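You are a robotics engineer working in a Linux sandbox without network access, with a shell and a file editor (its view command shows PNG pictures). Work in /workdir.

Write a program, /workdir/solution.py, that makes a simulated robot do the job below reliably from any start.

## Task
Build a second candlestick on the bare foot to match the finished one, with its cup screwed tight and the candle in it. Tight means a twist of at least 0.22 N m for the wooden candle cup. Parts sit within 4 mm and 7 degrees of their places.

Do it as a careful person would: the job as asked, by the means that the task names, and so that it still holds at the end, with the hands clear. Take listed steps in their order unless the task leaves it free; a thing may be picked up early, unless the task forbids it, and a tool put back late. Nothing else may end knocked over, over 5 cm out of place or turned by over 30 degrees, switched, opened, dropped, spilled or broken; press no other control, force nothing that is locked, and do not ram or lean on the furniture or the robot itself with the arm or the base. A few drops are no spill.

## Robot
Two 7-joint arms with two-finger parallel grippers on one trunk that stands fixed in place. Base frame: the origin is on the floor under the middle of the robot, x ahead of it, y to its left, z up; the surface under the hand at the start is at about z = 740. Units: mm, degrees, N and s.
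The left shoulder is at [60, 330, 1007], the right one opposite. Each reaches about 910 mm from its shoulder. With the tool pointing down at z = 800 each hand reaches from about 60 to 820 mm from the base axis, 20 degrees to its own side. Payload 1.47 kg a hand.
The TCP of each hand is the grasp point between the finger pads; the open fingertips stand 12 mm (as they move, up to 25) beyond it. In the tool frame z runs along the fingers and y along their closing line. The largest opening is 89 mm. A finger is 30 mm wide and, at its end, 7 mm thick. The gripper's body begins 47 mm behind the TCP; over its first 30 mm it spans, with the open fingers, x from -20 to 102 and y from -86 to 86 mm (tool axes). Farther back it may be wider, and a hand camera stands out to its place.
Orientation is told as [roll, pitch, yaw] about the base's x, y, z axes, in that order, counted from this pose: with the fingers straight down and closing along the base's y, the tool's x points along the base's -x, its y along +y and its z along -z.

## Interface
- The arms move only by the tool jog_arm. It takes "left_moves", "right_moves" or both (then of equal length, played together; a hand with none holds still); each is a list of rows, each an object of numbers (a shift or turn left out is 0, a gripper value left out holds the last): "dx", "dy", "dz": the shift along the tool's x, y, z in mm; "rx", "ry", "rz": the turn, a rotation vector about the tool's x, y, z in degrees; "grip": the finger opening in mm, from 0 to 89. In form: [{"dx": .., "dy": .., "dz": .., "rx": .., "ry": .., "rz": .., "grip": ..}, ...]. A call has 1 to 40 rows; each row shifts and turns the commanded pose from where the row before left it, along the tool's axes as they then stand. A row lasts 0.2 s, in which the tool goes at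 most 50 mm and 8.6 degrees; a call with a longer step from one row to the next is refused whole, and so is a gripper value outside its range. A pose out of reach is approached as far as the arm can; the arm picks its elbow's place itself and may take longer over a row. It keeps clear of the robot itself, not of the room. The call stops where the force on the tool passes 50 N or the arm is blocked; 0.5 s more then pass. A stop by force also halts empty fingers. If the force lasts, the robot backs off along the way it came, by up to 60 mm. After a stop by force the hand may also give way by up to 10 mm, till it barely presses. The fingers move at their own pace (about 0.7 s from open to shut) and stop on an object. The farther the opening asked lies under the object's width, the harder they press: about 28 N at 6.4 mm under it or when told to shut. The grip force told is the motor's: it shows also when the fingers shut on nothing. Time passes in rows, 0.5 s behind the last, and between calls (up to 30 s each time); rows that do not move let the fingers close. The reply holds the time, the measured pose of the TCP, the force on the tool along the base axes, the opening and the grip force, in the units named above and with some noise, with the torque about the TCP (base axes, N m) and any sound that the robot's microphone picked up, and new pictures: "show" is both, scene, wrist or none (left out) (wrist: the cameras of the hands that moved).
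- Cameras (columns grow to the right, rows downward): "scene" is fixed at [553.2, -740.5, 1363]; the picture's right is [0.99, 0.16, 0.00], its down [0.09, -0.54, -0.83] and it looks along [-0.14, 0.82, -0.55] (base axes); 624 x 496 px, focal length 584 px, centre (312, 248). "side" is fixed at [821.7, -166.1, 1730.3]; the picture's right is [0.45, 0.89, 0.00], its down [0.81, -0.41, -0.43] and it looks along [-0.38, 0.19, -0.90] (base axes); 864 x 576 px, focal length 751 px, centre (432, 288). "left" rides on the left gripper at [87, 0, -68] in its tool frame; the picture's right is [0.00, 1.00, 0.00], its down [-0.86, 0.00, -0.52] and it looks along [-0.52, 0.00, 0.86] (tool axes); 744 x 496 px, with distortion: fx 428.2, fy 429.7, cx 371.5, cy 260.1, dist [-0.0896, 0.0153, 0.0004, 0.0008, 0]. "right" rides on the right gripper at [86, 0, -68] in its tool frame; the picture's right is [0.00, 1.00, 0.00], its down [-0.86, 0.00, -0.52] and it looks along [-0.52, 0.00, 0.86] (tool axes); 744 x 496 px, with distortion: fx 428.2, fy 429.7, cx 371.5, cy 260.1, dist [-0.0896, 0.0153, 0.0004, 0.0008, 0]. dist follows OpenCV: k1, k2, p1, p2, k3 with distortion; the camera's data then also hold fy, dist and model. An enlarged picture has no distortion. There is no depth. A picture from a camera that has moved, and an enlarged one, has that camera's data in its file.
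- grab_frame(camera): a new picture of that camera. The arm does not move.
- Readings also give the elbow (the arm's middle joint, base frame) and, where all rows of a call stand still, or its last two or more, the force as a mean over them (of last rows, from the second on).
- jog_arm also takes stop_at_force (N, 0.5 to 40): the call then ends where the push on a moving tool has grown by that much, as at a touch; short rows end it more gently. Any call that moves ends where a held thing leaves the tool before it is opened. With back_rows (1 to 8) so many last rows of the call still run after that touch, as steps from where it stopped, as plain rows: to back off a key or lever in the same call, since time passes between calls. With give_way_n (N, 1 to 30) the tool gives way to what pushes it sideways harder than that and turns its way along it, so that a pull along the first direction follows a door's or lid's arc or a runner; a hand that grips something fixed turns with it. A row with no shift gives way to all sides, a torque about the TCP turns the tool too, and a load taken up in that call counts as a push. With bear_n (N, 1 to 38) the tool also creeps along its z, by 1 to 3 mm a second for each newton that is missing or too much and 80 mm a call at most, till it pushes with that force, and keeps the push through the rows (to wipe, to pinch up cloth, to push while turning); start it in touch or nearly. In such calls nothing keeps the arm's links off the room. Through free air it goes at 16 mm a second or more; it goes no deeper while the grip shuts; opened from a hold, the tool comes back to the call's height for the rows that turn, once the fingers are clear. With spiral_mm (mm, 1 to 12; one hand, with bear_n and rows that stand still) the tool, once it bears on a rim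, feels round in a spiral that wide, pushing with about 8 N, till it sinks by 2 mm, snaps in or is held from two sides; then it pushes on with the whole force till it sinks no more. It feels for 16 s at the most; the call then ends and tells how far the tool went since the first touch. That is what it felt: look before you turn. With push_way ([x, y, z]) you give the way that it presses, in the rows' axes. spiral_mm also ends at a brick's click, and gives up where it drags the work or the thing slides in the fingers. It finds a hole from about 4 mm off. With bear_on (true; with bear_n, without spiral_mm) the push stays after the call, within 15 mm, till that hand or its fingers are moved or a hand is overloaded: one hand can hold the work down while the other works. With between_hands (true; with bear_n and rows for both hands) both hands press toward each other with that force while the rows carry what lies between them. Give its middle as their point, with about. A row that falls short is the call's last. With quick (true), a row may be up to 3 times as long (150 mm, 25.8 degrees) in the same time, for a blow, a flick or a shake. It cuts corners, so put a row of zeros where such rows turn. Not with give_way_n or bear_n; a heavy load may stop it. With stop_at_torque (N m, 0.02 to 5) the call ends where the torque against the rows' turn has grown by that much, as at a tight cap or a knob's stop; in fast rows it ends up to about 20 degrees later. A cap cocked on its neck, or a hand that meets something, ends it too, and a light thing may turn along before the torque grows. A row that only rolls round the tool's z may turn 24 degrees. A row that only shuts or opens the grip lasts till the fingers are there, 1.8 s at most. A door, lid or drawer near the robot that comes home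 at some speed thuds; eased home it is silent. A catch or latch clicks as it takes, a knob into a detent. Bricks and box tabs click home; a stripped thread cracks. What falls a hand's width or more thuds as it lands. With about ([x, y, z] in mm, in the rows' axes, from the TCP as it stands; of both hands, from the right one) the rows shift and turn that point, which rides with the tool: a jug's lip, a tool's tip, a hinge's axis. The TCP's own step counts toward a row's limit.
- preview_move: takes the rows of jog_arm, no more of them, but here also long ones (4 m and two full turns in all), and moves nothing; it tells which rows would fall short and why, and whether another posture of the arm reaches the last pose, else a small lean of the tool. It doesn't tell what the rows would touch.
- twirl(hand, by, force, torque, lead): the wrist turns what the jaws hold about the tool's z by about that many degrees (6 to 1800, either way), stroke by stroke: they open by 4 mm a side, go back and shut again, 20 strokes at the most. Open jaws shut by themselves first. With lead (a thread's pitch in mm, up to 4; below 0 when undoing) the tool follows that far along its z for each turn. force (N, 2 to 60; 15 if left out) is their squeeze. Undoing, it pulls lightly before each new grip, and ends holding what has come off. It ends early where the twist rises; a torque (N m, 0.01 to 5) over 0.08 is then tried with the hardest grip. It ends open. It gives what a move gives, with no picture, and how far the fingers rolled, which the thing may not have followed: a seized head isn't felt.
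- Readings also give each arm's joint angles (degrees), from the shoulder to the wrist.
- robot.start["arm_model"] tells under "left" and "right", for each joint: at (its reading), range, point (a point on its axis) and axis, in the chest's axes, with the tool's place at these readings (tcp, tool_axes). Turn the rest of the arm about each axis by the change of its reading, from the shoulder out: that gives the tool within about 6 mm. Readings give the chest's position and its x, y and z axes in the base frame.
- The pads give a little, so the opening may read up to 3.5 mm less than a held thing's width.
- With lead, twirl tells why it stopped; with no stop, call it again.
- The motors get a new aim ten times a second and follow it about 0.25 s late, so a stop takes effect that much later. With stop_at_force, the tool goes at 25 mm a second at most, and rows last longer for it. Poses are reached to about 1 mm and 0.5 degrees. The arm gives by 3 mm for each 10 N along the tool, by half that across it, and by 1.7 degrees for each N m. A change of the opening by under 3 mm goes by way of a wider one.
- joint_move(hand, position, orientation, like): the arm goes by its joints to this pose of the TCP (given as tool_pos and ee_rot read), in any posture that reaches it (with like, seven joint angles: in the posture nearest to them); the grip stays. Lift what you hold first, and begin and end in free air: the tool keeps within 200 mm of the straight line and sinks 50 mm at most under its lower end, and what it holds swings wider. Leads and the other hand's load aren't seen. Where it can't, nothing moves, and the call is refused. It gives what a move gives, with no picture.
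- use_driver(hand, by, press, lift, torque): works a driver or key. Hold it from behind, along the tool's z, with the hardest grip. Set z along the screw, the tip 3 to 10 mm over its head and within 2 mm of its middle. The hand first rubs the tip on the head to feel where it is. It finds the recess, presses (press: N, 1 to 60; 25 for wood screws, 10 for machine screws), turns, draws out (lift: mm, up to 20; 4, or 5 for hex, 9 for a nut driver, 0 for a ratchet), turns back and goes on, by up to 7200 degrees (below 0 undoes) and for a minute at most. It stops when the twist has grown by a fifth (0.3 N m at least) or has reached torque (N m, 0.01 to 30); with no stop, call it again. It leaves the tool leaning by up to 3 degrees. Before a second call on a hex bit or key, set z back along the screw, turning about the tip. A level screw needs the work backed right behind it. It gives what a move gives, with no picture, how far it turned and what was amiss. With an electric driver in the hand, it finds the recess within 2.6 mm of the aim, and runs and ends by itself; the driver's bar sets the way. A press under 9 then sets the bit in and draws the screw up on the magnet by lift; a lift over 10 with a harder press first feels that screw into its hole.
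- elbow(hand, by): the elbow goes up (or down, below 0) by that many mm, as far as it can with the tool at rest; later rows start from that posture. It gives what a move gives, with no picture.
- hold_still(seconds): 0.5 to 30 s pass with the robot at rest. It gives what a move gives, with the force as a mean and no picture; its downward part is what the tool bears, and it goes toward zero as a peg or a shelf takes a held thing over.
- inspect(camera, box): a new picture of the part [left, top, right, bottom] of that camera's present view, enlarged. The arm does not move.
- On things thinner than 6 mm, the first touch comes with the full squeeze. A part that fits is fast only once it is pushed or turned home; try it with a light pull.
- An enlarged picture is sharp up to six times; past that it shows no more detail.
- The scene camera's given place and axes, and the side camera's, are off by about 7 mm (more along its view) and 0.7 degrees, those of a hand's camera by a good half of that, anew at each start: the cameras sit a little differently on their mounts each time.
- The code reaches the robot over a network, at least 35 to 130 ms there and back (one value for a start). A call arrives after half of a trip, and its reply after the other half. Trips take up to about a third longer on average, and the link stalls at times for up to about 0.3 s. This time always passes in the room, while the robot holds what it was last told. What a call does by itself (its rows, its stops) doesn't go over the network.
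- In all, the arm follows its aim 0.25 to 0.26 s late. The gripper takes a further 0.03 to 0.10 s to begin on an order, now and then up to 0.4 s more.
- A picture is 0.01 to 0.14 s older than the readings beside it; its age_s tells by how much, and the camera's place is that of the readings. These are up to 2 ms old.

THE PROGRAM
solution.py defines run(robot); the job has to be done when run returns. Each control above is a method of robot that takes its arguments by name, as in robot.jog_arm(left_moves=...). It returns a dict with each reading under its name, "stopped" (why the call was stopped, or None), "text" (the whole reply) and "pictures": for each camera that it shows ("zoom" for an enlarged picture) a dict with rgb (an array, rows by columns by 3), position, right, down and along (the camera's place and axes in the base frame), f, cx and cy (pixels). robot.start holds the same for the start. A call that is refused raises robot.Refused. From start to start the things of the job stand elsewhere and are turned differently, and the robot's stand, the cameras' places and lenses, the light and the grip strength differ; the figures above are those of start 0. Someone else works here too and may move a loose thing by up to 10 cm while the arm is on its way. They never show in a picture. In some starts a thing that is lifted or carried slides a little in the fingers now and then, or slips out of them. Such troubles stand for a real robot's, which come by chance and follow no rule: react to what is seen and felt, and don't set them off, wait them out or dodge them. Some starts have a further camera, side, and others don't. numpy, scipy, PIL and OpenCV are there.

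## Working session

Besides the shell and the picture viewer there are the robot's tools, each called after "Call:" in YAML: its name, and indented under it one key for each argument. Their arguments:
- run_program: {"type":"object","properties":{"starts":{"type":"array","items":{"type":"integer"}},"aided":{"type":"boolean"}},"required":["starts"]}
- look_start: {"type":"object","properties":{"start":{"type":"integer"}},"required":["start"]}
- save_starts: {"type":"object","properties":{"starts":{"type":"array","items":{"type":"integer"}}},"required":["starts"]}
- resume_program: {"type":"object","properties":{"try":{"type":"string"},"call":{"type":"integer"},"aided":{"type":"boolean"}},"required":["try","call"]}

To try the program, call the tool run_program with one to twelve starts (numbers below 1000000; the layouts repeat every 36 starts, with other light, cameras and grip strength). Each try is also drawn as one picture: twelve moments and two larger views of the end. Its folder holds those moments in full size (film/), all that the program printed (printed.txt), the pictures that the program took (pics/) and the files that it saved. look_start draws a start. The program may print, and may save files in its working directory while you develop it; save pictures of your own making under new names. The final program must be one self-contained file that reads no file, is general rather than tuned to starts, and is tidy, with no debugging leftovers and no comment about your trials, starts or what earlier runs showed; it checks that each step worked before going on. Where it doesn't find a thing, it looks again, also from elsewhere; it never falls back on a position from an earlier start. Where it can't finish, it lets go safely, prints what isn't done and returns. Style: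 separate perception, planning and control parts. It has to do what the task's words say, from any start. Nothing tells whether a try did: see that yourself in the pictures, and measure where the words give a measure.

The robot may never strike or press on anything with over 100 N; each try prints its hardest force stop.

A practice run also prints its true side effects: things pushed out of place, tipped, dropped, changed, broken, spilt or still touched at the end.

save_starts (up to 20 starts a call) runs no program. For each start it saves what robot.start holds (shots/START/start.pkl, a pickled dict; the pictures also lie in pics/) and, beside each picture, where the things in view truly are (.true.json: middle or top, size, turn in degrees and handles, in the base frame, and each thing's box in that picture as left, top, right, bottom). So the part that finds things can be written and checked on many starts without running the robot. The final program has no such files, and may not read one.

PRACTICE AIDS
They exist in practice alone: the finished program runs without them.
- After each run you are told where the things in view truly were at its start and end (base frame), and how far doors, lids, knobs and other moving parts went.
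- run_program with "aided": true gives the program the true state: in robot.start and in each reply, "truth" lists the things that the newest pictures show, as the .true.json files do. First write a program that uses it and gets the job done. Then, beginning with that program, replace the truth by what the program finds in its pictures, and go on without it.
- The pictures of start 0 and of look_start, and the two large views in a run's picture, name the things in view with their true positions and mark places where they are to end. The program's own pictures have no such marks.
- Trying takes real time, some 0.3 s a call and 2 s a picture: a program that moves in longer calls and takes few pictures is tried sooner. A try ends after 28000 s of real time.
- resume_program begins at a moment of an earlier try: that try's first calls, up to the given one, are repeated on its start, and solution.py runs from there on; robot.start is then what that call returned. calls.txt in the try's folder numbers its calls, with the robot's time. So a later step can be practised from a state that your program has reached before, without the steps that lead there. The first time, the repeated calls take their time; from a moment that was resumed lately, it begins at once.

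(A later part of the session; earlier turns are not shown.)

```bash
cd /workdir && cat src/f_hand.py src/g_job.py
```

```text
# --------------------------------------------------------------------------------------
# Control
# --------------------------------------------------------------------------------------

class Link:
    """Calls the robot and keeps its newest readings."""

    def __init__(self, robot):
        self.robot = robot
        self.readings = dict(robot.start)

    def call(self, control, **arguments):
        try:
            reply = getattr(self.robot, control)(**arguments)
        except self.robot.Refused as refusal:
            raise Setback(f"{control} was refused: {refusal}") from refusal
        self.readings.update(reply)
        return reply


class Hand:
    """Moves one arm and its gripper, and notices when what it holds is gone."""

    def __init__(self, link, name):
        self.link, self.name = link, name
        self.model = ArmModel(link.readings["arm_model"][name], np.array(link.readings["chest position"]))
        self.planner = Planner(self.model)
        self.grasp = None
        self.safe_height = TABLE_Z + FINISHED.height + LIFT

    def reading(self, what):
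        return np.array(self.link.readings[f"{self.name}_{what}"], float)

    @property
    def position(self):
        return self.reading("tool_pos")

    @property
    def rotation(self):
        return Rotation.from_euler("xyz", self.reading("ee_rot"), degrees=True).as_matrix() @ TOOL_DOWN

    @property
    def posture(self):
        return self.reading("joint angles")

    @property
    def opening(self):
        return float(self.reading("opening"))

    @property
    def load_pose(self):
        return self.grasp.part_pose(self.position, self.rotation)

    @property
    def load_level(self):
        return self.load_pose.base[2] - TABLE_Z

    def call(self, control, **arguments):
        """Calls a control and returns why it was stopped, if it was."""
        stopped = self.link.call(control, **arguments)["stopped"]
        if self.grasp and "left the tool" in (stopped or ""):
            self.link.call("hold_still", seconds=1.0)
        if self.grasp and self.opening < self.grasp.shape.width - 9.0:
            lost, self.grasp = self.grasp.shape, None
            raise Setback(f"the {lost.name} slipped out of the {self.name} hand")
        return stopped

    def jog(self, rows, **options):
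        for first in range(0, len(rows), 40):
            stopped = self.call("jog_arm", **{f"{self.name}_moves": rows[first:first + 40]}, **options)
            if stopped:
                return stopped
        return None

    def feel_towards(self, position, rotation=None, step=25.0, **options):
        """Goes straight to a pose in rows of about the given step, unless it is stopped."""
        start = self.rotation
        shift = position - self.position
        twist = np.zeros(3) if rotation is None else Rotation.from_matrix(start.T @ rotation).as_rotvec()
        count = max(1, math.ceil(np.linalg.norm(shift) / step), math.ceil(np.linalg.norm(twist) / 0.12))
        rows = []
        for row in range(count):
            values = np.r_[(start @ turn(twist * row / count)).T @ shift, np.degrees(twist)] / count
            rows.append(dict(zip(("dx", "dy", "dz", "rx", "ry", "rz"), values.tolist())))
        return self.jog(rows, **options)

    def glide(self, position, rotation=None, step=25.0, **options):
        """Goes straight to a pose through what should be free air."""
        if self.feel_towards(position, rotation, step, **options):
            raise Setback(f"the {self.name} hand met something")

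    def settle(self, position, rotation, tolerance=0.65, **options):
        """Corrects the pose until it reads right."""
        for _ in range(6):
            miss = np.linalg.norm((self.position - position) * [1.0, 1.0, 0.7])
            if miss < tolerance and Rotation.from_matrix(self.rotation.T @ rotation).magnitude() < 0.012:
                return
            self.glide(position, rotation, **options)

    def press(self, force, rows=3, **options):
        """Creeps straight down until the tool bears with the force."""
        return self.jog([{"dz": 0.0}] * rows, bear_n=force, push_way=(self.rotation.T @ -UP).tolist(), **options)

    def roll(self, angle, step=22.0, **options):
        """Turns the tool about its own z; clockwise, seen from behind, for a positive angle."""
        count = math.ceil(abs(angle) / step)
        return self.jog([{"rz": angle / count} for _ in range(count)], **options)

    def grip(self, opening):
        self.jog([{"grip": float(np.clip(opening, 0.0, 89.0))}])

    def close_on(self, shape):
        self.grip(0.0)
        if abs(self.opening - shape.width) > 6.0:
            raise Setback(f"the {self.name} hand did not get hold of the {shape.name}")

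    def let_go(self):
        self.grasp = None
        self.grip(self.opening + 10.0)

    def rise(self):
        """Goes straight up to the height from which it came down."""
        if self.position[2] < self.safe_height - 3.0:
            self.glide(np.r_[self.position[:2], self.safe_height], step=18.0)

    def travel(self, goal, posts, likely_posts):
        """Goes to a posture by a route that clears the posts and, if it can, the likely ones too."""
        balls = gripper_balls(self.opening)
        if self.grasp:
            balls = np.vstack([balls, self.grasp.load_balls(slide=12.0)])
        routes = (self.planner.route(self.posture, goal, balls, posts + likely_posts[:count])
                  for count in range(len(likely_posts), -1, -1))
        route = next(filter(None, routes), None)
        if route is None:
            raise Setback(f"no free route for the {self.name} arm")
        for leg_end in route:
            start = self.posture
            count = math.ceil(np.max(np.abs(leg_end - start) / [30, 30, 30, 30, 70, 70, 70]))
            for posture in np.linspace(start, leg_end, count + 1)[1:]:
                position, rotation, _, _ = self.model.forward(posture)
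                angles = Rotation.from_matrix(rotation[0] @ TOOL_DOWN).as_euler("xyz", degrees=True)
                stopped = self.call("joint_move", hand=self.name, position=position[0].tolist(),
                                    orientation=angles.tolist(), like=posture.tolist())
                self.safe_height = self.position[2]
                if stopped:
                    raise Setback(f"the {self.name} arm was stopped on its way")


class Job:
    """Builds the candlestick step by step, and looks at the table anew after every setback."""

    MOST_STEPS = 70
    MOST_SETBACKS = 14
    HOVER = 45.0
    TIGHTENING_TORQUE = 0.38
    VIEWS = np.array([[12, -32, 0, 108, 0, 100, -165], [2, 1, 0, 90, 31, 88, -89], [28, -21, 0, 118, -17, 56, 34],
                      [36, 10, 0, 80, -29, 100, 115], [22, 12, 0, 72, 0, 92, 22]], float)
    OTHER_VIEWS = np.array([[-16, 6, 0, 6, 0, -8, 50], [16, 6, 0, 6, 0, 8, 40]], float)

    def __init__(self, robot):
        self.link = Link(robot)
        self.hands = {name: Hand(self.link, name) for name in HANDS}
        self.fixed_cameras = [camera for camera in robot.start["pictures"] if camera not in HANDS]
        self.scene = Scene([*HANDS, *self.fixed_cameras])
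        self.tactics = Tactics(self.scene, {name: hand.planner for name, hand in self.hands.items()})
        self.scene_is_stale = True
        self.last_held = None
        self.cup_is_tight = False

    # The course of the job

    def build(self):
        setbacks = 0
        for _ in range(self.MOST_STEPS):
            try:
                if self.scene_is_stale:
                    self.survey()
                elif self.remaining():
                    self.advance()
                else:
                    return self.park()
            except Setback as setback:
                print(f"Setback: {setback}.")
                self.scene_is_stale = True
                setbacks += 1
                if setbacks > self.MOST_SETBACKS:
                    break
        raise GiveUp("too many attempts failed")

    def remaining(self):
        """What is still to do, in words."""
        steps = [f"put the {part.name} on" for part in PARTS if part not in self.scene.built]
        return steps + ["screw the cup tight"] * (not self.cup_is_tight)

    @property
    def next_part(self):
        return next((part for part in PARTS if part not in self.scene.built), None)

    @property
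    def laden_hand(self):
        return next((hand for hand in self.hands.values() if hand.grasp), None)

    def advance(self):
        if self.laden_hand:
            return self.resume_carrying(self.laden_hand)
        if CUP in self.scene.built and not self.cup_is_tight:
            return self.screw_cup()
        move = self.tactics.next_move(self.next_part)
        if move is None:
            raise Setback(f"found no way to bring the {self.next_part.name} to the foot")
        hand = self.hands[move.hand]
        if move.grasp.shape is self.scene.stick:
            return self.slide_stick(hand, move)
        self.pick_up(hand, move)
        return self.mount(hand, move.target) if move.ends_on_stick else self.set_down(hand, move.target)

    def resume_carrying(self, hand):
        """Goes on with a part that is still held after a setback, or sets it down for a new try."""
        grasp = hand.grasp
        may_mount = grasp.shape is self.next_part and grasp.tilt == 0.0 and self.tactics.can_screw(0.0)
        stances = may_mount and self.tactics.on_stick(hand.name, grasp)
        if stances and not grasp.was_tried:
            return self.mount(hand, stances[0])
        return self.put_away(hand)

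    def put_away(self, hand):
        near = self.scene.pose(FOOT.name).base
        stances = self.tactics.setting_down(hand.name, hand.grasp, hand.grasp.tilt, near)
        if not stances:
            raise Setback(f"found no free spot for the {hand.grasp.shape.name}")
        self.set_down(hand, stances[0])

    def stop_safely(self):
        """Sets down what is held and takes the hands away, as far as that can be done."""
        with contextlib.suppress(Setback):
            self.withdraw()
            if self.laden_hand:
                self.put_away(self.laden_hand)
        with contextlib.suppress(Setback):
            self.withdraw()
            self.park()

    # Looking

    def look(self, camera):
        hand = self.hands.get(camera)
        if hand:
            hand.call("hold_still", seconds=0.5)
        reply = self.link.call("grab_frame", camera=camera)
        picture = Picture(camera, reply["pictures"][camera], self.scene.adjustment.mounts)
        if hand:
            picture.ride_on(hand.position, hand.rotation, hand.opening)
        return picture

    def look_around(self, change):
        """Pictures from the fixed cameras and from each free hand in each of the views."""
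        self.park()
        pictures = [self.look(camera) for camera in self.fixed_cameras]
        for hand in self.hands.values():
            if not hand.grasp:
                hand.grip(89.0)
                for view in self.VIEWS + change:
                    self.travel(hand, view)
                    pictures.append(self.look(hand.name))
                self.park()
        return pictures

    def survey(self):
        """Finds the foot and the loose parts; if any is missing, looks again from elsewhere."""
        self.withdraw()
        held = self.laden_hand and self.laden_hand.grasp.shape
        is_first = self.scene.table is None
        for change in (0.0, *self.OTHER_VIEWS):
            pictures = self.look_around(change)
            if is_first:
                self.scene.first_survey(pictures)
            else:
                self.scene.survey(pictures, held, self.last_held)
            missing = self.scene.missing(held)
            if not missing:
                self.scene_is_stale = False
                return
        raise GiveUp(f"could not find the {' and the '.join(missing)}")

    def confirm(self, picture, name):
        """Checks that a thing is where it is expected, and takes its exact place from the picture."""
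        fit = self.scene.sight(picture, name, 0.0)
        if fit.support < 0.55:
            raise Setback(f"the {name} is not where it was")
        self.scene.adjustment.solve()

    # Moving about

    def travel(self, hand, posture):
        other = next(other for other in self.hands.values() if other is not hand)
        held = [hand.grasp.shape.name] if hand.grasp else []
        hand.travel(posture, self.scene.posts(held) + other.planner.posts_of_arm(other.posture),
                    self.scene.likely_posts())

    def park(self, but=None):
        for hand in self.hands.values():
            if hand is not but and np.abs(hand.posture - Planner.PARKED).max() > 8.0:
                self.travel(hand, Planner.PARKED)

    def withdraw(self):
        for hand in self.hands.values():
            if not hand.grasp:
                hand.let_go()
            hand.rise()

    # Handling

    def approach(self, hand, grasp, stance):
        """Brings the open fingers round a thing, checking on the way that it is still there."""
        name = grasp.shape.name
        self.park(but=hand)
        hand.grip(grasp.gape)
        self.travel(hand, stance.top)
        self.scene.put(grasp.shape, stance.pose, 1.0)
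        for height in (self.HOVER, 0.0):
            position, rotation = grasp.tool_pose(self.scene.pose(name), stance.heading)
            hand.glide(position + height * UP, rotation, stop_at_force=8.0)
            self.confirm(self.look(hand.name), name)
        hand.settle(*grasp.tool_pose(self.scene.pose(name), stance.heading), 0.8, stop_at_force=6.0)

    def pick_up(self, hand, move):
        grasp = move.grasp
        self.approach(hand, grasp, move.source)
        hand.close_on(grasp.shape)
        grasp.take(self.scene.pose(grasp.shape.name), hand.position, hand.rotation)
        hand.grasp, self.last_held = grasp, grasp.shape
        hand.rise()

    def set_down(self, hand, stance):
        grasp = hand.grasp
        self.park(but=hand)
        self.travel(hand, stance.top)
        self.check_hold(hand, self.look(hand.name))
        position, rotation = grasp.tool_pose(stance.pose, stance.heading)
        hand.glide(position + 30.0 * UP, rotation, stop_at_force=6.0)
        hand.feel_towards(position - 6.0 * UP, rotation, 2.0, stop_at_force=3.0)
        self.scene.put(grasp.shape, Pose.resting(grasp.shape, hand.load_pose.base))
        self.scene_is_stale = grasp.tilt > 0.0
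        hand.let_go()
        hand.grip(grasp.gape)
        hand.rise()

    def slide_stick(self, hand, move):
        self.approach(hand, move.grasp, move.source)
        hand.close_on(self.scene.stick)
        shift = move.target.pose.base - move.source.pose.base
        hand.glide(hand.position + shift, step=4.0, stop_at_force=15.0)
        self.scene.put(self.scene.stick, Pose(self.scene.pose(FOOT.name).base + shift))
        hand.grip(move.grasp.gape)
        hand.glide(hand.position + self.HOVER * UP)
        self.confirm(self.look(hand.name), FOOT.name)
        hand.rise()

    @staticmethod
    def check_hold(hand, picture):
        pose = held_pose(picture, hand.grasp.shape, hand.load_pose, hand.rotation[:, 1])
        hand.grasp.follow(pose, hand.position, hand.rotation)

    def mount(self, hand, stance):
        """Lowers the held part over the rod, or into the cup, and leaves it on its seat."""
        grasp, part = hand.grasp, hand.grasp.shape
        self.park(but=hand)
        self.travel(hand, stance.top)
        picture = self.look(hand.name)
        self.check_hold(hand, picture)
        picture.cover(hand.position + grasp.load_balls()[:, :3] @ hand.rotation.T)
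        self.confirm(picture, FOOT.name)
        grasp.was_tried = True
        self.thread_on(hand, stance.heading)
        self.lower(hand)
        if part is CUP and angle_between(hand.rotation[:, 2], -UP) < 2.0:
            self.spin_cup(hand)
        if part is not RING:
            self.scene.put(self.scene.stick, Pose.resting(self.scene.stick, hand.load_pose.base), 3.0)
        hand.let_go()
        hand.glide(hand.position + self.HOVER * UP, step=12.0)
        self.confirm_seated(self.look(hand.name), part)
        hand.rise()

    def thread_on(self, hand, heading):
        """Gets the held part over the rod's end or into the cup's rim, feeling for it if need be."""
        grasp, part = hand.grasp, hand.grasp.shape
        entry = SEATS[CUP] + CUP.height if part is CANDLE else ROD_TOP

        def tool_at(level):
            position, rotation = grasp.tool_pose(Pose(self.scene.pose(FOOT.name).base + level * UP), heading)
            against_drift = RING_DRIFT * np.sign(grasp.anchor[1]) * rotation[:, 1] * (part is RING)
            return position + against_drift, rotation

        hand.glide(*tool_at(entry + 14.0), stop_at_force=4.0)
        hand.settle(*tool_at(entry + 3.0), stop_at_force=4.0)
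        hand.feel_towards(*tool_at(max(entry - 12.0, LANDINGS[part] - 2.0)), 1.5, stop_at_force=3.0)
        entered = max(entry - 7.0, LANDINGS[part] + 2.5)
        if hand.load_level > entered:
            hand.press(4.0, spiral_mm=4.0)
        self.scene.put(self.scene.stick, self.scene.pose(FOOT.name), 1.5)
        if hand.load_level > entered:
            raise Setback(f"the {part.name} did not go on")

    @staticmethod
    def lower(hand):
        """Brings the held part down until it rests, and works it loose where it binds on the way."""
        part = hand.grasp.shape

        def rests_above(level, step, force):
            return hand.load_level > level and hand.feel_towards(hand.position - (hand.load_level - level) * UP,
                                                                 step=step, stop_at_force=force)

        for push in (5.0, 8.0, 12.0, None):
            if not (rests_above(LANDINGS[part] + 6.0, 10.0, 8.0) or rests_above(LANDINGS[part] - 8.0, 1.5, 3.0)):
                raise Setback(f"the {part.name} met no seat")
            if hand.load_level < LANDINGS[part] + 10.0 or push is None:
                return
            hand.press(push, spiral_mm=2.0)

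    def confirm_seated(self, picture, part):
        seat = self.scene.seat(part)
        fit = fit_outline(picture, part, seat, np.diag([2.0, 2.0, 3.0]), (), self.scene.solids([part.name]))
        if fit.support < 0.5 or fit.pose.base[2] - seat.base[2] > (8.0 if part is CUP else 3.5):
            raise Setback(f"the {part.name} is not on its seat")
        self.scene.add_to_stick(part)
        self.confirm(picture, FOOT.name)

    # The cup's thread

    def screw_cup(self):
        """Runs the cup down its thread stroke by stroke, and then twists it tight."""
        options = [(stance.cost, name, stance) for name in HANDS for stance in self.tactics.screwing(name)]
        if not options:
            move = self.tactics.sliding_stick(lambda: self.tactics.can_screw(10.0))
            if move is None:
                raise Setback("the cup is out of reach")
            return self.slide_stick(self.hands[move.hand], move)
        _, name, stance = min(options, key=lambda option: option[0])
        hand = self.hands[name]
        self.park(but=hand)
        hand.grip(CUP.width + 16.0)
        self.travel(hand, stance.top)
        for _ in range(8):
            self.regrip_cup(hand, hand.model.roll_left(hand.posture)[1])
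            if self.spin_cup(hand):
                break
        stops = 0
        for _ in range(8):
            self.regrip_cup(hand, max(0.0, 90.0 - hand.model.roll_left(hand.posture)[0]))
            hand.press(12.0)
            stops = stops + 1 if hand.roll(42.0, 3.0, bear_n=12.0, stop_at_torque=self.TIGHTENING_TORQUE) else 0
            if stops == 2:
                break
        hand.grip(CUP.width + 16.0)
        hand.rise()
        if stops < 2:
            raise Setback("the cup did not become tight")
        self.cup_is_tight = True

    def regrip_cup(self, hand, back):
        """Opens, turns back, and takes hold of the cup again squarely from above."""
        grasp = Grasp.standing(CUP, 0)
        hand.grip(CUP.width + 16.0)
        hand.roll(-back)
        self.scene.put(self.scene.stick, self.scene.pose(FOOT.name), 3.0)
        self.confirm(self.look(hand.name), FOOT.name)
        heading = math.degrees(math.atan2(-hand.rotation[1, 0], -hand.rotation[0, 0]))
        hand.settle(*grasp.tool_pose(Pose(self.scene.seat(CUP).base + 2.0 * UP), heading), stop_at_force=8.0)
        hand.close_on(CUP)

    @staticmethod
    def spin_cup(hand):
        """Turns the cup on as far as the wrist goes; tells whether it met its seat."""
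        return hand.roll(hand.model.roll_left(hand.posture)[0], 20.0, bear_n=4.0, stop_at_torque=0.1)


def run(robot):
    job = Job(robot)
    try:
        job.build()
    except GiveUp as reason:
        job.stop_safely()
        print(f"Stopped, because {reason}. Not done: {', '.join(job.remaining()) or 'the last check'}.")
```

```bash
cd /workdir && cat mk.sh devtail.py dev.py ed.py x_drop.py t_plan.py; ls runs
```

```text
#!/bin/bash
# mk.sh final | dev [extra.py]
cd /workdir; S="src/a_head.py src/b_parts.py src/c_vision.py src/d_scene.py src/e_plan.py src/f_hand.py src/g_job.py"
if [ "$1" = final ]; then cat $S > solution.py; else cat $S devtail.py $2 > solution.py; fi
python -m py_compile solution.py && (python -m pyflakes solution.py 2>/dev/null | grep -v "redefinition\|imported but" ; wc -l solution.py)


# ---------------- development tracing (not part of the final program) ----------------
import pickle, time, traceback
np.set_printoptions(precision=1, suppress=True, linewidth=200)
NM={'candlestick foot':FOOT,'boxwood ring':RING,'turned bell':BELL,'long twist':LONG_TWIST,'wooden bead':BEAD,'short twist':SHORT_TWIST,'wooden collar':COLLAR,'small pillar candle':CANDLE,'wooden candle cup':CUP,'finished candlestick':FINISHED,'wood stain tin':TIN}
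class DEV: log=[]; T={}; lines=[]; n=0; job=None; t=0.0
def tr(*a): DEV.lines.append(f'{DEV.n:4d} {DEV.t:6.1f} '+' '.join(str(x) for x in a))
def strip(r): return {k:({c:{a:b for a,b in d.items() if a!='rgb'} for c,d in v.items()} if k=='pictures' else v) for k,v in r.items()}
def take_truth(r):
    for t in r.get('truth') or []:
        if t['name'] in NM: DEV.T[NM[t['name']].name]=t
def true_of(name):
    t=DEV.T.get(name); return f"true {t['centre']} tilt {t.get('tilt')} yaw {t.get('yaw')}" if t else ''
def err_of(name):
    t=DEV.T.get(name); S=DEV.job.scene
    return (S.pose(name).middle(S.things[name].shape)[:2]-t['centre'][:2]) if t and name in S.things else None
def wrap(cls,name,before=None,after=None):
    f=cls.__dict__[name]; static=isinstance(f,staticmethod); g=f.__func__ if static else f
    def w(*a,**k):
        if before: before(*a,**k)
        r=g(*a,**k)
        if after: after(r,*a,**k)
        return r
    setattr(cls,name,staticmethod(w) if static else w)
def after_call(r,link,control,**k):
    DEV.n+=1; DEV.t=r.get('t',DEV.t); DEV.log.append((control,k,strip(r))); take_truth(r)
    h=k.get('hand') or next((h for h in HANDS if h+'_moves' in k),None)
    if not h:
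        if control=='grab_frame': tr('   pic',k['camera'])
        return
    H=DEV.job.hands[h]; rows=k.get(h+'_moves')
    what=control[:5] if rows is None else (f"grip{rows[0]['grip']:.0f}" if 'grip' in rows[0] else f"rz{sum(x['rz'] for x in rows):.0f}" if list(rows[0])==['rz'] else f'jog{len(rows)}')
    o={a[:12]:b for a,b in k.items() if a in('stop_at_force','bear_n','spiral_mm','stop_at_torque')}
    snd=[l for l in r['text'].split('\n') if 'sound' in l.lower() or 'heard' in l.lower()]
    tr('  ',h[0],what,o or '',H.position,'op',H.opening,'F',H.reading('contact_force'),'Tz',H.reading('ft_torque')[2],'J7',H.posture[6],f'lvl {H.load_pose.base[2]-740:.1f}' if H.grasp else '',(r['stopped'] or '')[:75],*snd)
wrap(Link,'call',after=after_call)
wrap(Job,'__init__',after=lambda r,j,robot:(setattr(DEV,'job',j),take_truth(robot.start)))
wrap(Job,'survey',lambda j:tr('SURVEY'),lambda r,j:tr('SURVEYED',[p.name for p in j.scene.built],*(f'{n[:6]}{err_of(n) if err_of(n) is not None else j.scene.pose(n).base[:2]}'+(f'/tilt{t.tilt}' if t.tilt else '') for n,t in j.scene.things.items())))
wrap(Job,'approach',lambda j,h,g,s:tr('APPROACH',g.shape.name,h.name,'lean %.0f'%angle_between(g.tool_pose(s.pose,s.heading)[1][:,2],-UP),'heading',s.heading,s.pose.base,s.top))
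wrap(Job,'mount',lambda j,h,s:tr('MOUNT',h.grasp.shape.name,'heading',s.heading,s.top))
wrap(Job,'set_down',lambda j,h,s:tr('SET DOWN',h.grasp.shape.name,s.pose.base,s.pose.axis))
wrap(Job,'screw_cup',lambda j:tr('SCREW'))
wrap(Job,'confirm',after=lambda r,j,p,n:tr('  CONFIRM',n,'err',err_of(n),true_of(n)))
_fit=fit_outline; _held=held_pose; DEV.quiet=False
def fit_outline(picture,shape,pose,slides,swings=(),others=()):
    f=_fit(picture,shape,pose,slides,swings,others)
    if DEV.job and not DEV.job.scene_is_stale and not DEV.quiet:
        tr('  FIT',shape.name,'sup %.2f vis %.2f'%(f.support,f.visible),'shift',f.pose.base-pose.base,'swing %.1f'%angle_between(f.pose.axis,pose.axis),*(('seen',f.pose.middle(shape),true_of(shape.name)) if shape.name!='foot' else ()))
    return f
def held_pose(picture,shape,expected,across):
    DEV.quiet=True; q=_held(picture,shape,expected,across); DEV.quiet=False
    tr('  HOLD',shape.name,'expected',expected.middle(shape),'seen',q.middle(shape),'swing %.1f'%angle_between(q.axis,expected.axis),true_of(shape.name)); return q
_Setback_init=Setback.__init__
def _init(s,*a): _Setback_init(s,*a); tr('SETBACK',*a)
Setback.__init__=_init
_run=run
def run(robot):
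    t0=time.process_time()
    try: (globals().get('experiment') or _run)(robot)
    except Exception: print(traceback.format_exc()[-1500:]); tr(traceback.format_exc())
    finally:
        open('trace.txt','w').write('\n'.join(DEV.lines)+'\n'); pickle.dump((strip(robot.start),DEV.log),open('log.pkl','wb'))
        print('END t',DEV.t,'calls',DEV.n,'cpu',round(time.process_time()-t0),'left',DEV.job and DEV.job.remaining())
"""offline helpers: from dev import *"""
import pickle,json,glob,time,os,sys
def _src(*names): return ''.join(open(f'/workdir/src/{f}.py').read() for f in names if os.path.exists(f'/workdir/src/{f}.py'))
open('/workdir/my/_all.py','w').write(_src('a_head','b_parts','c_vision','d_scene','e_plan','f_hand','g_job'))
sys.path.insert(0,'/workdir/my')
from _all import *
from montage import montage
from tools_truth import truth,start
np.set_printoptions(precision=2,suppress=True,linewidth=170)
NM={'candlestick foot':FOOT,'boxwood ring':RING,'turned bell':BELL,'long twist':LONG_TWIST,'wooden bead':BEAD,'short twist':SHORT_TWIST,'wooden collar':COLLAR,'small pillar candle':CANDLE,'wooden candle cup':CUP,'wood stain tin':TIN}
def loadpic(f):
    d=json.load(open(f[:-4]+'.json')); d['rgb']=cv2.imread(f)[...,::-1].copy(); return d
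def draw(pic,items,box=None,k=3):
    """items: (shape,pose,colour)"""
    P=[(pic.edges(s,p,(),110)[1],c) for s,p,c in items]
    if box is None:
        A=np.vstack([p for p,c in P]+[pic.project(items[0][1].base[None])]); m=(A.min(0)+A.max(0))/2; h=max((A.max(0)-A.min(0)).max()*0.65,20); k=200/h; box=(m[0]-h,m[1]-h,m[0]+h,m[1]+h)
    M=np.array([[k,0,-box[0]*k],[0,k,-box[1]*k]],float)
    im=cv2.warpAffine((255*(pic.colours[...,::-1]/255)**0.75*(0.6+0.4*pic.usable[...,None])).astype('u1'),M,(int((box[2]-box[0])*k),int((box[3]-box[1])*k)),flags=cv2.INTER_CUBIC)
    for p,c in P:
        for q in p@M[:,:2].T+M[:,2]: cv2.circle(im,(int(q[0]*16),int(q[1]*16)),14,c,-1,cv2.LINE_AA,4)
    return im
def label(im,t):
    cv2.putText(im,t,(3,14),0,0.5,(0,0,0),3); cv2.putText(im,t,(3,14),0,0.5,(0,255,255),1); return im
def hand_pose(r,h): return np.array(r[h+'_tool_pos']),Rotation.from_euler('xyz',r[h+'_ee_rot'],degrees=True).as_matrix()@TOOL_DOWN,r[h+'_opening']
def survey_data(run):
    """list of (camera,data,hand pose) and truth dict"""
    s=int(run.split('start')[1]); T=truth(s%36); out=[]
    if os.path.exists(f'runs/{run}/log.pkl'):
        for tag,r in pickle.load(open(f'runs/{run}/log.pkl','rb')):
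            if tag.startswith(('survey','parked')):
                cam,d=list(r['pictures'].items())[0]; out.append((cam,d,hand_pose(r,cam) if cam in HANDS else None))
                for t in r['truth']: T[t['name']]=t
    else:
        for f in sorted(glob.glob(f'runs/{run}/pics/*.png')):
            if '/000_' in f: continue
            cam=f[:-4].split('_')[-1]; d=loadpic(f); hp=None
            if cam in HANDS:
                R=np.column_stack([d['right'],d['down'],d['along']])@np.array([[0,1,0],[-.857,0,-.515],[-.515,0,.857]]); hp=(np.array(d['position'])-R@CAMERA_ON_HAND,R,88.6)
            out.append((cam,d,hp))
    return out,T
def pictures(data,mounts):
    P=[]
    for cam,d,hp in data:
        p=Picture(cam,d,mounts); P.append(p)
        if hp: p.ride_on(*hp)
    return P
RUNS=[f'017_start{s}' for s in (2,9,15,17,20,22,31,34)]+[f'018_start{s}' for s in (1,12,19,32)]
def snaps(run): return pickle.load(open(f'/workdir/my/snap_{run}.pkl','rb'))
def snap_picture(s,mounts=None):
    d=dict(s['data'],rgb=cv2.imread(s['data']['file'])[...,::-1].copy()); p=Picture(s['cam'],d,mounts or s['mounts'])
    if s['hand']: p.ride_on(*s['hand'])
    return p
BYNAME={p.name:p for p in (*PARTS,FOOT,FINISHED,TIN)}
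def snap_shape(name,s): return candlestick('foot',[BYNAME[b] for b in s['built']]) if name=='foot' and s['built'] else BYNAME[name]
TRUE_NAMES=dict(NM,**{'finished candlestick':FINISHED})
def surveys_of(run):
    """each round of survey pictures in a run's log: dict(pics=[(cam,data,hand)],truth={name:t})"""
    st,log=pickle.load(open(f'/workdir/runs/{run}/log.pkl','rb'))
    files=[f for f in sorted(glob.glob(f'/workdir/runs/{run}/pics/*.png'),key=lambda f:int(os.path.basename(f).split('_')[0])) if '/000_' not in f]
    T={}; out=[]; k=0; cur=None; last=None
    for t in st.get('truth') or []:
        if t['name'] in TRUE_NAMES: T[TRUE_NAMES[t['name']].name]=t
    now=dict(st)
    for n,(c,a,r) in enumerate(log):
        now.update(r)
        for t in r.get('truth') or []:
            if t['name'] in TRUE_NAMES: T[TRUE_NAMES[t['name']].name]=t
        if c=='jog_arm' and any('grip' not in x for h in HANDS for x in a.get(h+'_moves',[])): cur=None
        for cam,d in r.get('pictures',{}).items():
            d=dict(d,file=files[k]); k+=1
            if cam=='scene': cur=dict(pics=[],n=n); out.append(cur)
            if cur is not None: cur['pics'].append(dict(cam=cam,data=d,hand=hand_pose(now,cam) if cam in HANDS else None)); cur['truth']=dict(T)
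    return [s for s in out if len(s['pics'])>4]
def true_state(T):
    f=np.array(T['foot']['centre']); built=[]; held=None
    for p in PARTS:
        c=np.array(T[p.name]['centre'])
        if np.linalg.norm(c[:2]-f[:2])<6 and abs(c[2]-740-SEATS[p]-p.height/2)<7: built.append(p)
        elif c[2]>830: held=p
    return built,held
def sub(p,a,b,n=1):
    p='/workdir/src/'+p+'.py'; s=open(p).read(); assert s.count(a)>=1,(p,a); open(p,'w').write(s.replace(a,b) if n==0 else s.replace(a,b,n))
def between(p,a,b,new):
    p='/workdir/src/'+p+'.py'; s=open(p).read(); i=s.index(a); j=s.index(b,i) if b else len(s); open(p,'w').write(s[:i]+new+s[j:])

def experiment(robot):
    job=Job(robot); S=job.scene; T=job.tactics; job.survey()
    k=int(abs(robot.start['truth'][0]['centre'][0])+abs(robot.start['truth'][0]['centre'][1]))%3
    plans=[[(CANDLE,90),(BELL,110),(SHORT_TWIST,90)],[(CUP,110),(CANDLE,90),(LONG_TWIST,90)],[(CUP,65),(BELL,110),(CANDLE,90)]][k]
    def state(part):
        t=DEV.T[part.name]; return f"{t['centre']} tilt {t.get('tilt')}"
    def take(part):
        pose=S.pose(part.name)
        for hand,grasp in itertools.product(job.hands.values(),T.grasps(part,(40,30))):
            src=T.on_table(hand.name,grasp,[pose])
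            if src:
                job.pick_up(hand,Move(hand.name,grasp,src[0],src[0])); return hand,grasp,pose
        raise Setback('no grasp')
    for part,tilt in plans:
        try:
            if job.scene_is_stale: job.survey()
            hand,grasp,pose=take(part)
            st=[]
            for spot in T.free_spots(part,hand.name,pose.base):
                poses=[Pose.resting(part,spot,tilt,h) for h in HEADINGS]
                st=T.on_table(hand.name,grasp,[Pose(p.base+(25 if tilt>100 else 8)*UP,p.axis) for p in poses],120.0)
                if st: break
            job.travel(hand,st[0].top); hand.glide(*grasp.tool_pose(st[0].pose,0),stop_at_force=6.0); hand.let_go(); hand.grip(89); hand.rise(); job.scene_is_stale=True
        except Setback as e:
            print('setup',part.name,e); job.scene_is_stale=True
            if job.laden_hand: job.survey(); job.put_away(job.laden_hand)
            continue
        for i in range(6):
            try:
                if job.scene_is_stale: job.survey()
                th=S.things.get(part.name); print(part.name,i,'seen tilt',th and th.tilt,'true',state(part))
                if job.laden_hand: job.put_away(job.laden_hand); continue
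                if not th.tilt: break
                move=T.fetching(part)
                if not move: print('  no move'); break
                h=job.hands[move.hand]; job.pick_up(h,move); job.set_down(h,move.target); job.scene_is_stale=True
            except Setback as e: print('  setback',e); job.scene_is_stale=True
    if job.scene_is_stale: job.survey()
    out=[]
    for part in PARTS[1:]:
        if S.things[part.name].tilt: continue
        try:
            hand,grasp,pose=take(part); hand.grasp=None; hand.grip(hand.opening+6); hand.call('hold_still',seconds=3.0); job.look('side'); job.look('scene')
            t=DEV.T[part.name]; d=np.array(t['centre'][:2])-pose.base[:2]; out.append(f"{part.name}:{np.hypot(*d):.0f}mm/{t['tilt']}")
            S.put(part,Pose.resting(part,np.array(t['centre'])))
        except Setback as e: job.withdraw(); out.append(part.name+':x')
    print(*out)
from dev import *
from multiprocessing import Pool
def true_scene(s):
    st=start(s); T=truth(s); S=Scene(('left','right'))
    for f in glob.glob(f'runs/*_start{s}/printed.txt'): pass
    for n,t in T.items():
        sh=NM.get(n,FINISHED); S.put(sh,Pose.resting(sh,np.array(t['centre'][:2])))
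    if FINISHED.name in S.things:
        c=S.pose(FINISHED.name).base[:2]; R=turn(UP*math.radians(T['finished candlestick']['yaw']+90))[:2,:2]
        S.table=(c+np.array([[125,-330],[125,510],[-505,510],[-505,-330]])@R.T).astype('f4')
    else: S.table=np.array([[330,-450],[1000,-450],[1000,470],[330,470]],'f4')
    return S,Tactics(S,{h:Planner(ArmModel(st['arm_model'][h],np.array(st['chest position']))) for h in HANDS})
def work(s):
    S,K=true_scene(s); t0=time.time(); out=[]
    if FINISHED.name not in S.things: S.put(FINISHED,Pose(np.array([1100.,0,740])))
    for p in PARTS:
        for i in range(4):
            m=K.next_move(p)
            if m is None: out.append('**'+p.name); break
            if m.ends_on_stick: out.append(f'{p.name[:2]}:{m.hand[0]}{angle_between(m.grasp.axes[:,2],-UP):.0f}/{m.cost:.0f}'); break
            out.append(f'[{m.grasp.shape.name} {m.hand[0]}{angle_between(m.grasp.axes[:,2],-UP):.0f}{(m.target.pose.base-m.source.pose.base)[:2].round()}]'); S.put(m.grasp.shape,m.target.pose)
        S.add_to_stick(p)
    return f'{s} '+' '.join(out)+f' {time.time()-t0:.0f}s'
if __name__=='__main__':
    for r in Pool(2).map(work,[int(a) for a in sys.argv[1:]] or range(36)): print(r)
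002_start1
004_start16
005_start16
006_start0
007_start0
008_start0
009_start0
010_start1
011_start1
012_start1
013_start1
014_start0
014_start3
014_start5
014_start6
015_start6
016_start6
017_start15
017_start17
017_start2
017_start20
017_start22
017_start31
017_start34
017_start9
018_start1
018_start12
018_start19
018_start32
019_start12
020_start0
020_start1
020_start29
020_start3
020_start31
020_start5
021_start0
022_start38
022_start40
022_start42
022_start43
022_start44
022_start45
022_start46
022_start47
022_start48
022_start49
022_start50
022_start51
023_start52
023_start53
023_start54
023_start55
023_start56
023_start57
023_start58
023_start59
```

```bash
cd /workdir && export OMP_NUM_THREADS=1 && timeout 560 python t_plan.py
```

```text
0 ri:l40/6 be:l40/2 lo:r40/2 be:r40/1 sh:l40/1 co:r40/1 cu:l0/2 ca:r40/1 7s
1 ri:l40/6 be:r40/3 lo:l40/2 be:r40/1 sh:l40/1 co:r40/1 cu:l0/3 ca:l40/1 8s
2 ri:l40/6 be:l40/2 lo:l40/1 be:l40/1 sh:l40/5 co:l40/1 [cup l40[-138.  257.]] cu:l0/3 ca:r40/1 7s
3 ri:l40/6 be:r40/2 lo:l40/2 be:l40/1 sh:r40/2 co:l40/1 cu:r0/2 ca:l40/1 8s
4 [foot r40[-18.  30.]] ri:l40/5 be:r40/4 lo:r40/1 be:l40/2 sh:r40/1 co:r40/1 cu:l0/5 ca:l40/1 13s
5 ri:l40/5 be:r40/2 lo:r40/1 be:r40/1 sh:l40/1 co:l40/1 cu:l0/3 ca:l40/1 8s
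6 ri:l40/5 be:r40/2 lo:l40/2 be:l40/1 sh:r40/1 co:l40/1 cu:l0/3 ca:l40/1 8s
7 ri:l40/5 be:r40/2 lo:l40/2 be:r40/1 sh:r40/1 co:r40/1 cu:r0/5 ca:l40/1 8s
8 ri:r40/5 be:r40/2 lo:l40/1 be:r40/2 sh:l40/2 co:r40/1 cu:r0/6 ca:r40/1 8s
9 ri:l40/7 be:r40/2 lo:l40/2 be:l40/1 sh:r40/1 co:l40/1 cu:r0/3 ca:l40/1 8s
10 ri:r40/5 be:l40/3 lo:l40/2 be:l40/1 sh:l40/2 co:l40/1 cu:r0/2 ca:r40/1 8s
11 ri:l40/5 be:l40/2 lo:r40/2 be:r40/1 sh:l40/1 co:l40/1 cu:r0/6 ca:l40/1 9s
12 [foot r40[-35.   0.]] ri:l40/5 be:l40/2 lo:r40/1 be:l40/1 sh:l40/2 co:l40/1 cu:r0/4 ca:r40/1 11s
13 ri:l40/7 be:l40/2 lo:r40/2 be:r40/1 sh:r40/1 co:l40/1 cu:r0/3 ca:r40/1 8s
14 ri:l40/6 be:l40/2 lo:l40/2 be:l40/1 sh:l40/2 co:l40/2 cu:r0/3 ca:r40/1 9s
15 ri:l40/5 be:l40/2 lo:l40/1 be:l40/1 sh:r40/5 co:r40/1 cu:r0/3 ca:r40/1 8s
16 ri:l40/6 be:r40/5 lo:l40/2 be:l40/1 sh:r40/2 co:r40/1 cu:l0/3 ca:r40/1 8s
17 ri:l40/8 be:l40/2 lo:l40/1 be:l40/1 sh:r40/1 co:l40/1 [cup l40[-152.  231.]] cu:l0/3 ca:r40/1 8s
18 ri:l40/5 be:r40/2 lo:l40/2 be:r40/1 sh:r40/1 co:r40/1 cu:l0/2 ca:l40/1 9s
19 ri:r40/6 be:r40/2 lo:r40/2 be:r40/2 sh:r40/1 co:r40/1 cu:r0/5 ca:r40/1 9s
20 ri:l40/6 be:r40/2 lo:r40/2 be:r40/1 sh:r40/1 co:l40/1 cu:r0/2 ca:l40/1 9s
21 [foot r55[-22.  12.]] ri:r40/5 be:l40/2 lo:r40/2 be:r40/1 sh:r40/1 co:r40/1 cu:r0/4 ca:l40/1 13s
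22 [foot r55[-39.  22.]] ri:l40/6 be:r40/2 lo:l40/2 be:l40/1 sh:l40/1 co:r40/1 cu:l0/4 ca:l40/1 14s
23 ri:l40/5 be:r40/2 lo:r40/2 be:r40/1 sh:r40/2 co:r40/1 cu:r0/3 ca:r40/1 9s
24 ri:l40/5 be:l40/2 lo:r40/1 be:l40/1 sh:l40/1 co:r40/1 [cup l40[-191.  163.]] cu:l0/3 ca:r40/1 11s
25 ri:l40/5 be:r40/2 lo:r40/2 be:r40/2 sh:r40/1 co:r40/1 cu:r0/3 ca:l40/1 10s
26 ri:l40/5 be:l40/3 lo:l40/2 be:r40/1 sh:l40/1 co:l40/1 cu:l0/3 ca:r40/1 8s
27 ri:r40/5 be:l40/2 lo:r40/2 be:r40/1 sh:r40/1 co:l40/1 cu:r0/4 ca:l40/1 10s
28 ri:l40/5 be:l40/2 lo:r40/1 be:r40/1 sh:r40/1 co:l40/1 cu:r0/6 ca:l40/1 9s
29 [foot l55[-35.  61.]] ri:l40/6 be:l40/2 lo:l40/2 be:l40/1 sh:l40/1 co:l40/1 [cup l40[-192.  164.]] cu:l0/5 ca:l40/2 16s
30 ri:l40/5 be:r40/2 lo:r40/2 be:l40/1 sh:r40/2 co:l40/1 cu:r0/3 ca:r40/1 9s
31 ri:l40/5 be:r40/2 lo:r40/2 be:r40/1 [foot r55[-12.  22.]] sh:r55/8 co:r40/1 cu:r0/4 ca:r40/1 12s
32 ri:l40/6 be:r40/5 lo:l40/2 be:l40/2 sh:l40/2 co:r40/1 [cup l40[-82. 368.]] cu:l0/5 ca:l40/1 9s
33 [foot l40[-22. -13.]] ri:r40/5 be:r40/2 lo:r40/1 be:r40/2 sh:l40/1 co:l40/1 cu:r0/5 ca:r40/1 9s
34 ri:l40/6 be:l40/3 lo:r40/3 be:l40/1 sh:r40/1 co:l40/2 cu:r0/3 ca:l40/1 6s
35 [foot r40[-25.   0.]] ri:r40/5 be:r40/2 lo:l40/2 be:l40/1 sh:l40/1 co:r40/1 cu:r0/4 ca:r40/1 14s
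```

```bash
cd /workdir && for s in 52 54; do echo == $s; cat runs/023_start$s/printed.txt | head -40; grep -n "SETBACK" runs/023_start$s/trace.txt; done
```

```text
== 52
cup 0 seen tilt 51 true [383.0, -234.0, 760.0] tilt 47
  setback the cup is not where it was
cup 1 seen tilt 51 true [383.0, -234.0, 760.0] tilt 47
cup 2 seen tilt 0.0 true [359.0, -210.0, 756.0] tilt 0
bell 0 seen tilt 180 true [582.0, 144.0, 750.0] tilt 180
bell 1 seen tilt 0.0 true [568.0, 173.0, 750.0] tilt 0
candle 0 seen tilt 90 true [539.0, 61.0, 763.0] tilt 90
candle 1 seen tilt 0.0 true [540.0, 60.0, 777.0] tilt 180
bell:12mm/0 long twist:2mm/0 bead:81mm/180 short twist:56mm/90 collar:1mm/0 cup:81mm/180 candle:70mm/90
END t 1195.4 calls 730 cpu 316 left ['put the ring on', 'put the bell on', 'put the long twist on', 'put the bead on', 'put the short twist on', 'put the collar on', 'put the cup on', 'put the candle on', 'screw the cup tight']
144: 154  253.1 SETBACK the cup is not where it was
== 54
cup 0 seen tilt 51 true [470.0, -183.0, 760.0] tilt 47
  setback the cup slipped out of the left hand
cup 1 seen tilt 51 true [492.0, -207.0, 760.0] tilt 47
cup 2 seen tilt 0.0 true [451.0, -151.0, 756.0] tilt 0
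bell 0 seen tilt 180 true [397.0, 104.0, 750.0] tilt 180
bell 1 seen tilt 0.0 true [430.0, 112.0, 750.0] tilt 0
candle 0 seen tilt 90 true [569.0, 361.0, 762.0] tilt 90
candle 1 seen tilt 0.0 true [572.0, 359.0, 777.0] tilt 0
bell:21mm/0 long twist:44mm/90 bead:95mm/180 short twist:69mm/90 collar:x cup:83mm/180 candle:64mm/90
END t 1188.7 calls 737 cpu 326 left ['put the ring on', 'put the bell on', 'put the long twist on', 'put the bead on', 'put the short twist on', 'put the collar on', 'put the cup on', 'put the candle on', 'screw the cup tight']
147: 157  253.1 SETBACK the cup slipped out of the left hand
668: 698 1132.1 SETBACK the collar is not where it was
```

```bash
cd /workdir && sed -n 128,146p runs/023_start52/trace.txt | cut -c1-220; echo; sed -n 126,149p runs/023_start54/trace.txt | cut -c1-220; echo; sed -n 655,669p runs/023_start54/trace.txt | cut -c1-220
```

```text
 141  203.2 SURVEYED [] foot[-0.5 -0.5] finish[-0.  -0.3] tin[ 816.5 -491. ] ring[-0.3  0.5] collar[0.3 0. ] long t[-0.6 -0.1] bell[ 0.1 -0.7] short [-0.6  0.8] cup[-0.9  0.9]/tilt51 candle[ 0.1 -0.2] bead[-0.2  0.4]
 141  203.2 APPROACH cup left lean 0 heading 0.0 [ 377.9 -221.4  751.3] [ 60.4  42.4   0.   69.1   0.   68.4 169.8]
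 142  234.2    l grip79  [ 324.4  452.7 1093.8] op 79.0 F [ 0.   0.4 -0.1] Tz -0.02 J7 -118.5  
 143  236.9    l joint  [ 425.9  380.9 1106.3] op 79.0 F [-0.1 -0.5  0.1] Tz 0.03 J7 -61.1  
 144  238.8    l joint  [ 505.1  256.5 1097.6] op 79.0 F [-0.1 -0.4 -0.5] Tz -0.03 J7 -3.2  
 145  240.6    l joint  [ 534.6   93.7 1067.2] op 79.0 F [0.6 0.  0.6] Tz 0.03 J7 55.0  
 146  242.5    l joint  [ 495.8  -83.6 1015.7] op 79.0 F [-1.1 -0.3  0.9] Tz -0.04 J7 112.3  
 147  244.4    l joint  [ 385.1 -243.5  948.3] op 79.0 F [ 0.5 -1.1  0.9] Tz 0.0 J7 168.9  
 148  245.3    l joint  [ 386.  -243.5  887.5] op 79.0 F [-0.4 -0.1 -0.9] Tz 0.0 J7 169.6  
 149  248.2    l jog3 {'stop_at_forc': 8.0} [ 385.  -242.6  831.8] op 79.0 F [ 0.2  0.3 -0.3] Tz -0.02 J7 169.5  
 151  249.3    pic left
 151  249.3   FIT cup sup 0.69 vis 1.00 shift [ 1.6 -1.4  1. ] swing 1.5 seen [ 383.3 -234.6  762.4] true [383.0, -234.0, 760.0] tilt 47 yaw 139.0
 151  249.3   CONFIRM cup err [ 0.4 -1.1] true [383.0, -234.0, 760.0] tilt 47 yaw 139.0
 152  252.1    l jog2 {'stop_at_forc': 8.0} [ 386.6 -245.7  787.2] op 79.0 F [-0.6 -0.6  0.1] Tz -0.02 J7 167.5  
 154  253.1    pic left
 154  253.1   FIT cup sup 0.53 vis 1.00 shift [-0.1  0.2 -0.2] swing 0.2 seen [ 383.2 -234.9  761.1] true [383.0, -234.0, 760.0] tilt 47 yaw 139.0
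 154  253.1 SETBACK the cup is not where it was
 154  253.1 SURVEY
 155  254.3    l grip89  [ 386.2 -245.7  787. ] op 88.9 F [ 0.4 -0.3  0.4] Tz -0.01 J7 167.6  

 138  199.1 APPROACH cup left lean 0 heading 0.0 [ 458.5 -176.1  751.3] [  30.6   49.    35.    65.4  -26.9   73.2 -144.5]
 139  230.1    l grip79  [ 324.3  452.8 1093.8] op 78.7 F [-0.5 -0.1 -0.6] Tz 0.01 J7 -118.6  
 140  231.5    l joint  [ 488.8  315.9 1098.6] op 78.7 F [0.  0.7 0.1] Tz -0.05 J7 -128.4  
 141  232.8    l joint  [ 555.8   62.6 1042.7] op 78.7 F [ 0.6 -0.1  0.6] Tz 0.03 J7 -137.0  
 142  234.1    l joint  [ 479.4 -187.7  946.7] op 78.7 F [ 0.7 -0.7  0.3] Tz 0.0 J7 -146.2  
 143  235.1    l joint  [ 478.5 -188.1  887.3] op 78.7 F [ 0.2  0.1 -1.1] Tz -0.01 J7 -144.7  
 144  238.0    l jog3 {'stop_at_forc': 8.0} [ 480.3 -186.9  831.8] op 78.7 F [0.2 0.5 1.1] Tz -0.01 J7 -143.5  
 146  239.0    pic left
 146  239.0   FIT cup sup 0.62 vis 1.00 shift [ 1.2 -0.3  2.1] swing 2.6 seen [ 470.3 -182.9  763.5] true [470.0, -183.0, 760.0] tilt 47 yaw -105.0
 146  239.0   CONFIRM cup err [ 1.  -0.2] true [470.0, -183.0, 760.0] tilt 47 yaw -105.0
 147  242.0    l jog2 {'stop_at_forc': 8.0} [ 480.2 -188.9  787.5] op 78.7 F [0.6 0.3 0.6] Tz 0.03 J7 -145.6  
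 149  243.1    pic left
 149  243.1   FIT cup sup 0.68 vis 1.00 shift [-1.8  1.4 -1.3] swing 0.5 seen [ 469.2 -181.7  760.1] true [470.0, -183.0, 760.0] tilt 47 yaw -105.0
 149  243.1   CONFIRM cup err [-0.9  1.3] true [470.0, -183.0, 760.0] tilt 47 yaw -105.0
 150  244.2    l jog1 {'stop_at_forc': 6.0} [ 479.3 -186.6  787. ] op 78.7 F [-0.3  0.2  0.4] Tz 0.0 J7 -145.4  
 151  245.0    l jog1 {'stop_at_forc': 6.0} [ 477.5 -187.2  787.1] op 78.7 F [-0.1 -0.2  0.1] Tz 0.03 J7 -144.8  
 152  245.8    l jog1 {'stop_at_forc': 6.0} [ 477.5 -187.2  787.1] op 78.7 F [ 0.  -0.6 -0.5] Tz 0.03 J7 -144.8  
 153  246.6    l jog1 {'stop_at_forc': 6.0} [ 479.7 -187.2  787.4] op 78.7 F [ 0.3 -0.3  0.4] Tz 0.02 J7 -145.0  
 154  247.3    l jog1 {'stop_at_forc': 6.0} [ 477.8 -187.7  787.2] op 78.7 F [-0.3  0.1 -0.6] Tz 0.02 J7 -144.9  
 155  248.8    l grip0  [ 477.8 -187.7  787.2] op 54.8 F [ 0.1  0.2 -0.7] Tz -0.01 J7 -144.9  
 156  251.5    l jog6  [ 477.3 -188.1  888.3] op 0.0 F [-1.   0.  -0.7] Tz 0.02 J7 -146.8 lvl 112.4 stopped in row 6 (left hand): the held thing left the tool; the commanded p
 157  253.1 SETBACK the cup slipped out of the left hand
 157  253.1 SURVEY
 158  254.1    l grip10  [ 477.2 -188.1  888.3] op 10.1 F [ 0.3 -0.3  0.3] Tz 0.03 J7 -146.8  

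 686 1116.1    l grip47  [699.1 -77.4 871.4] op 46.8 F [-1.1  0.4  0.3] Tz -0.02 J7 -93.5   heard: thud
 688 1119.7    pic side
 689 1119.7    pic scene
 689 1119.7 APPROACH collar left lean 40 heading 50.0 [486.3 270.6 740. ] [ 22.3  -2.4   0.  143.8 -62.   43.9 -59. ]
 690 1121.8    l grip72  [699.1 -77.3 871.4] op 71.5 F [0.9 0.8 0.4] Tz 0.01 J7 -93.5  
 691 1122.7    l joint  [699.2 -77.4 931.2] op 71.5 F [ 0.4 -0.5  0. ] Tz 0.01 J7 -98.4  
 692 1124.0    l joint  [665.6  38.9 958.3] op 71.5 F [-0.1 -1.2 -0.1] Tz -0.01 J7 -88.6  
 693 1125.3    l joint  [591.8 159.8 959.3] op 71.5 F [-0.2  0.1 -0.5] Tz -0.03 J7 -79.6  
 694 1126.8    l joint  [482.8 267.  928.8] op 72.0 F [-0.4 -0.1  0.4] Tz -0.01 J7 -69.6  
 695 1127.8    l joint  [483.1 267.  868.5] op 72.0 F [-0.3  0.1  0.4] Tz 0.03 J7 -58.9  
 696 1131.0    l jog3 {'stop_at_forc': 8.0} [483.6 267.5 813. ] op 71.6 F [ 0.7  0.4 -1. ] Tz -0.01 J7 -48.3  
 698 1132.1    pic left
 698 1132.1   FIT collar sup 0.11 vis 1.00 shift [ 1.  -1.6 -0.1] swing 0.0 seen [487.3 269.  745.9] true [452.0, 178.0, 746.0] tilt 0 yaw 162.0
 698 1132.1 SETBACK the collar is not where it was
 699 1133.3    l grip82  [483.4 267.5 813. ] op 81.4 F [ 0.7 -0.2  0.3] Tz 0.02 J7 -48.4  
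```

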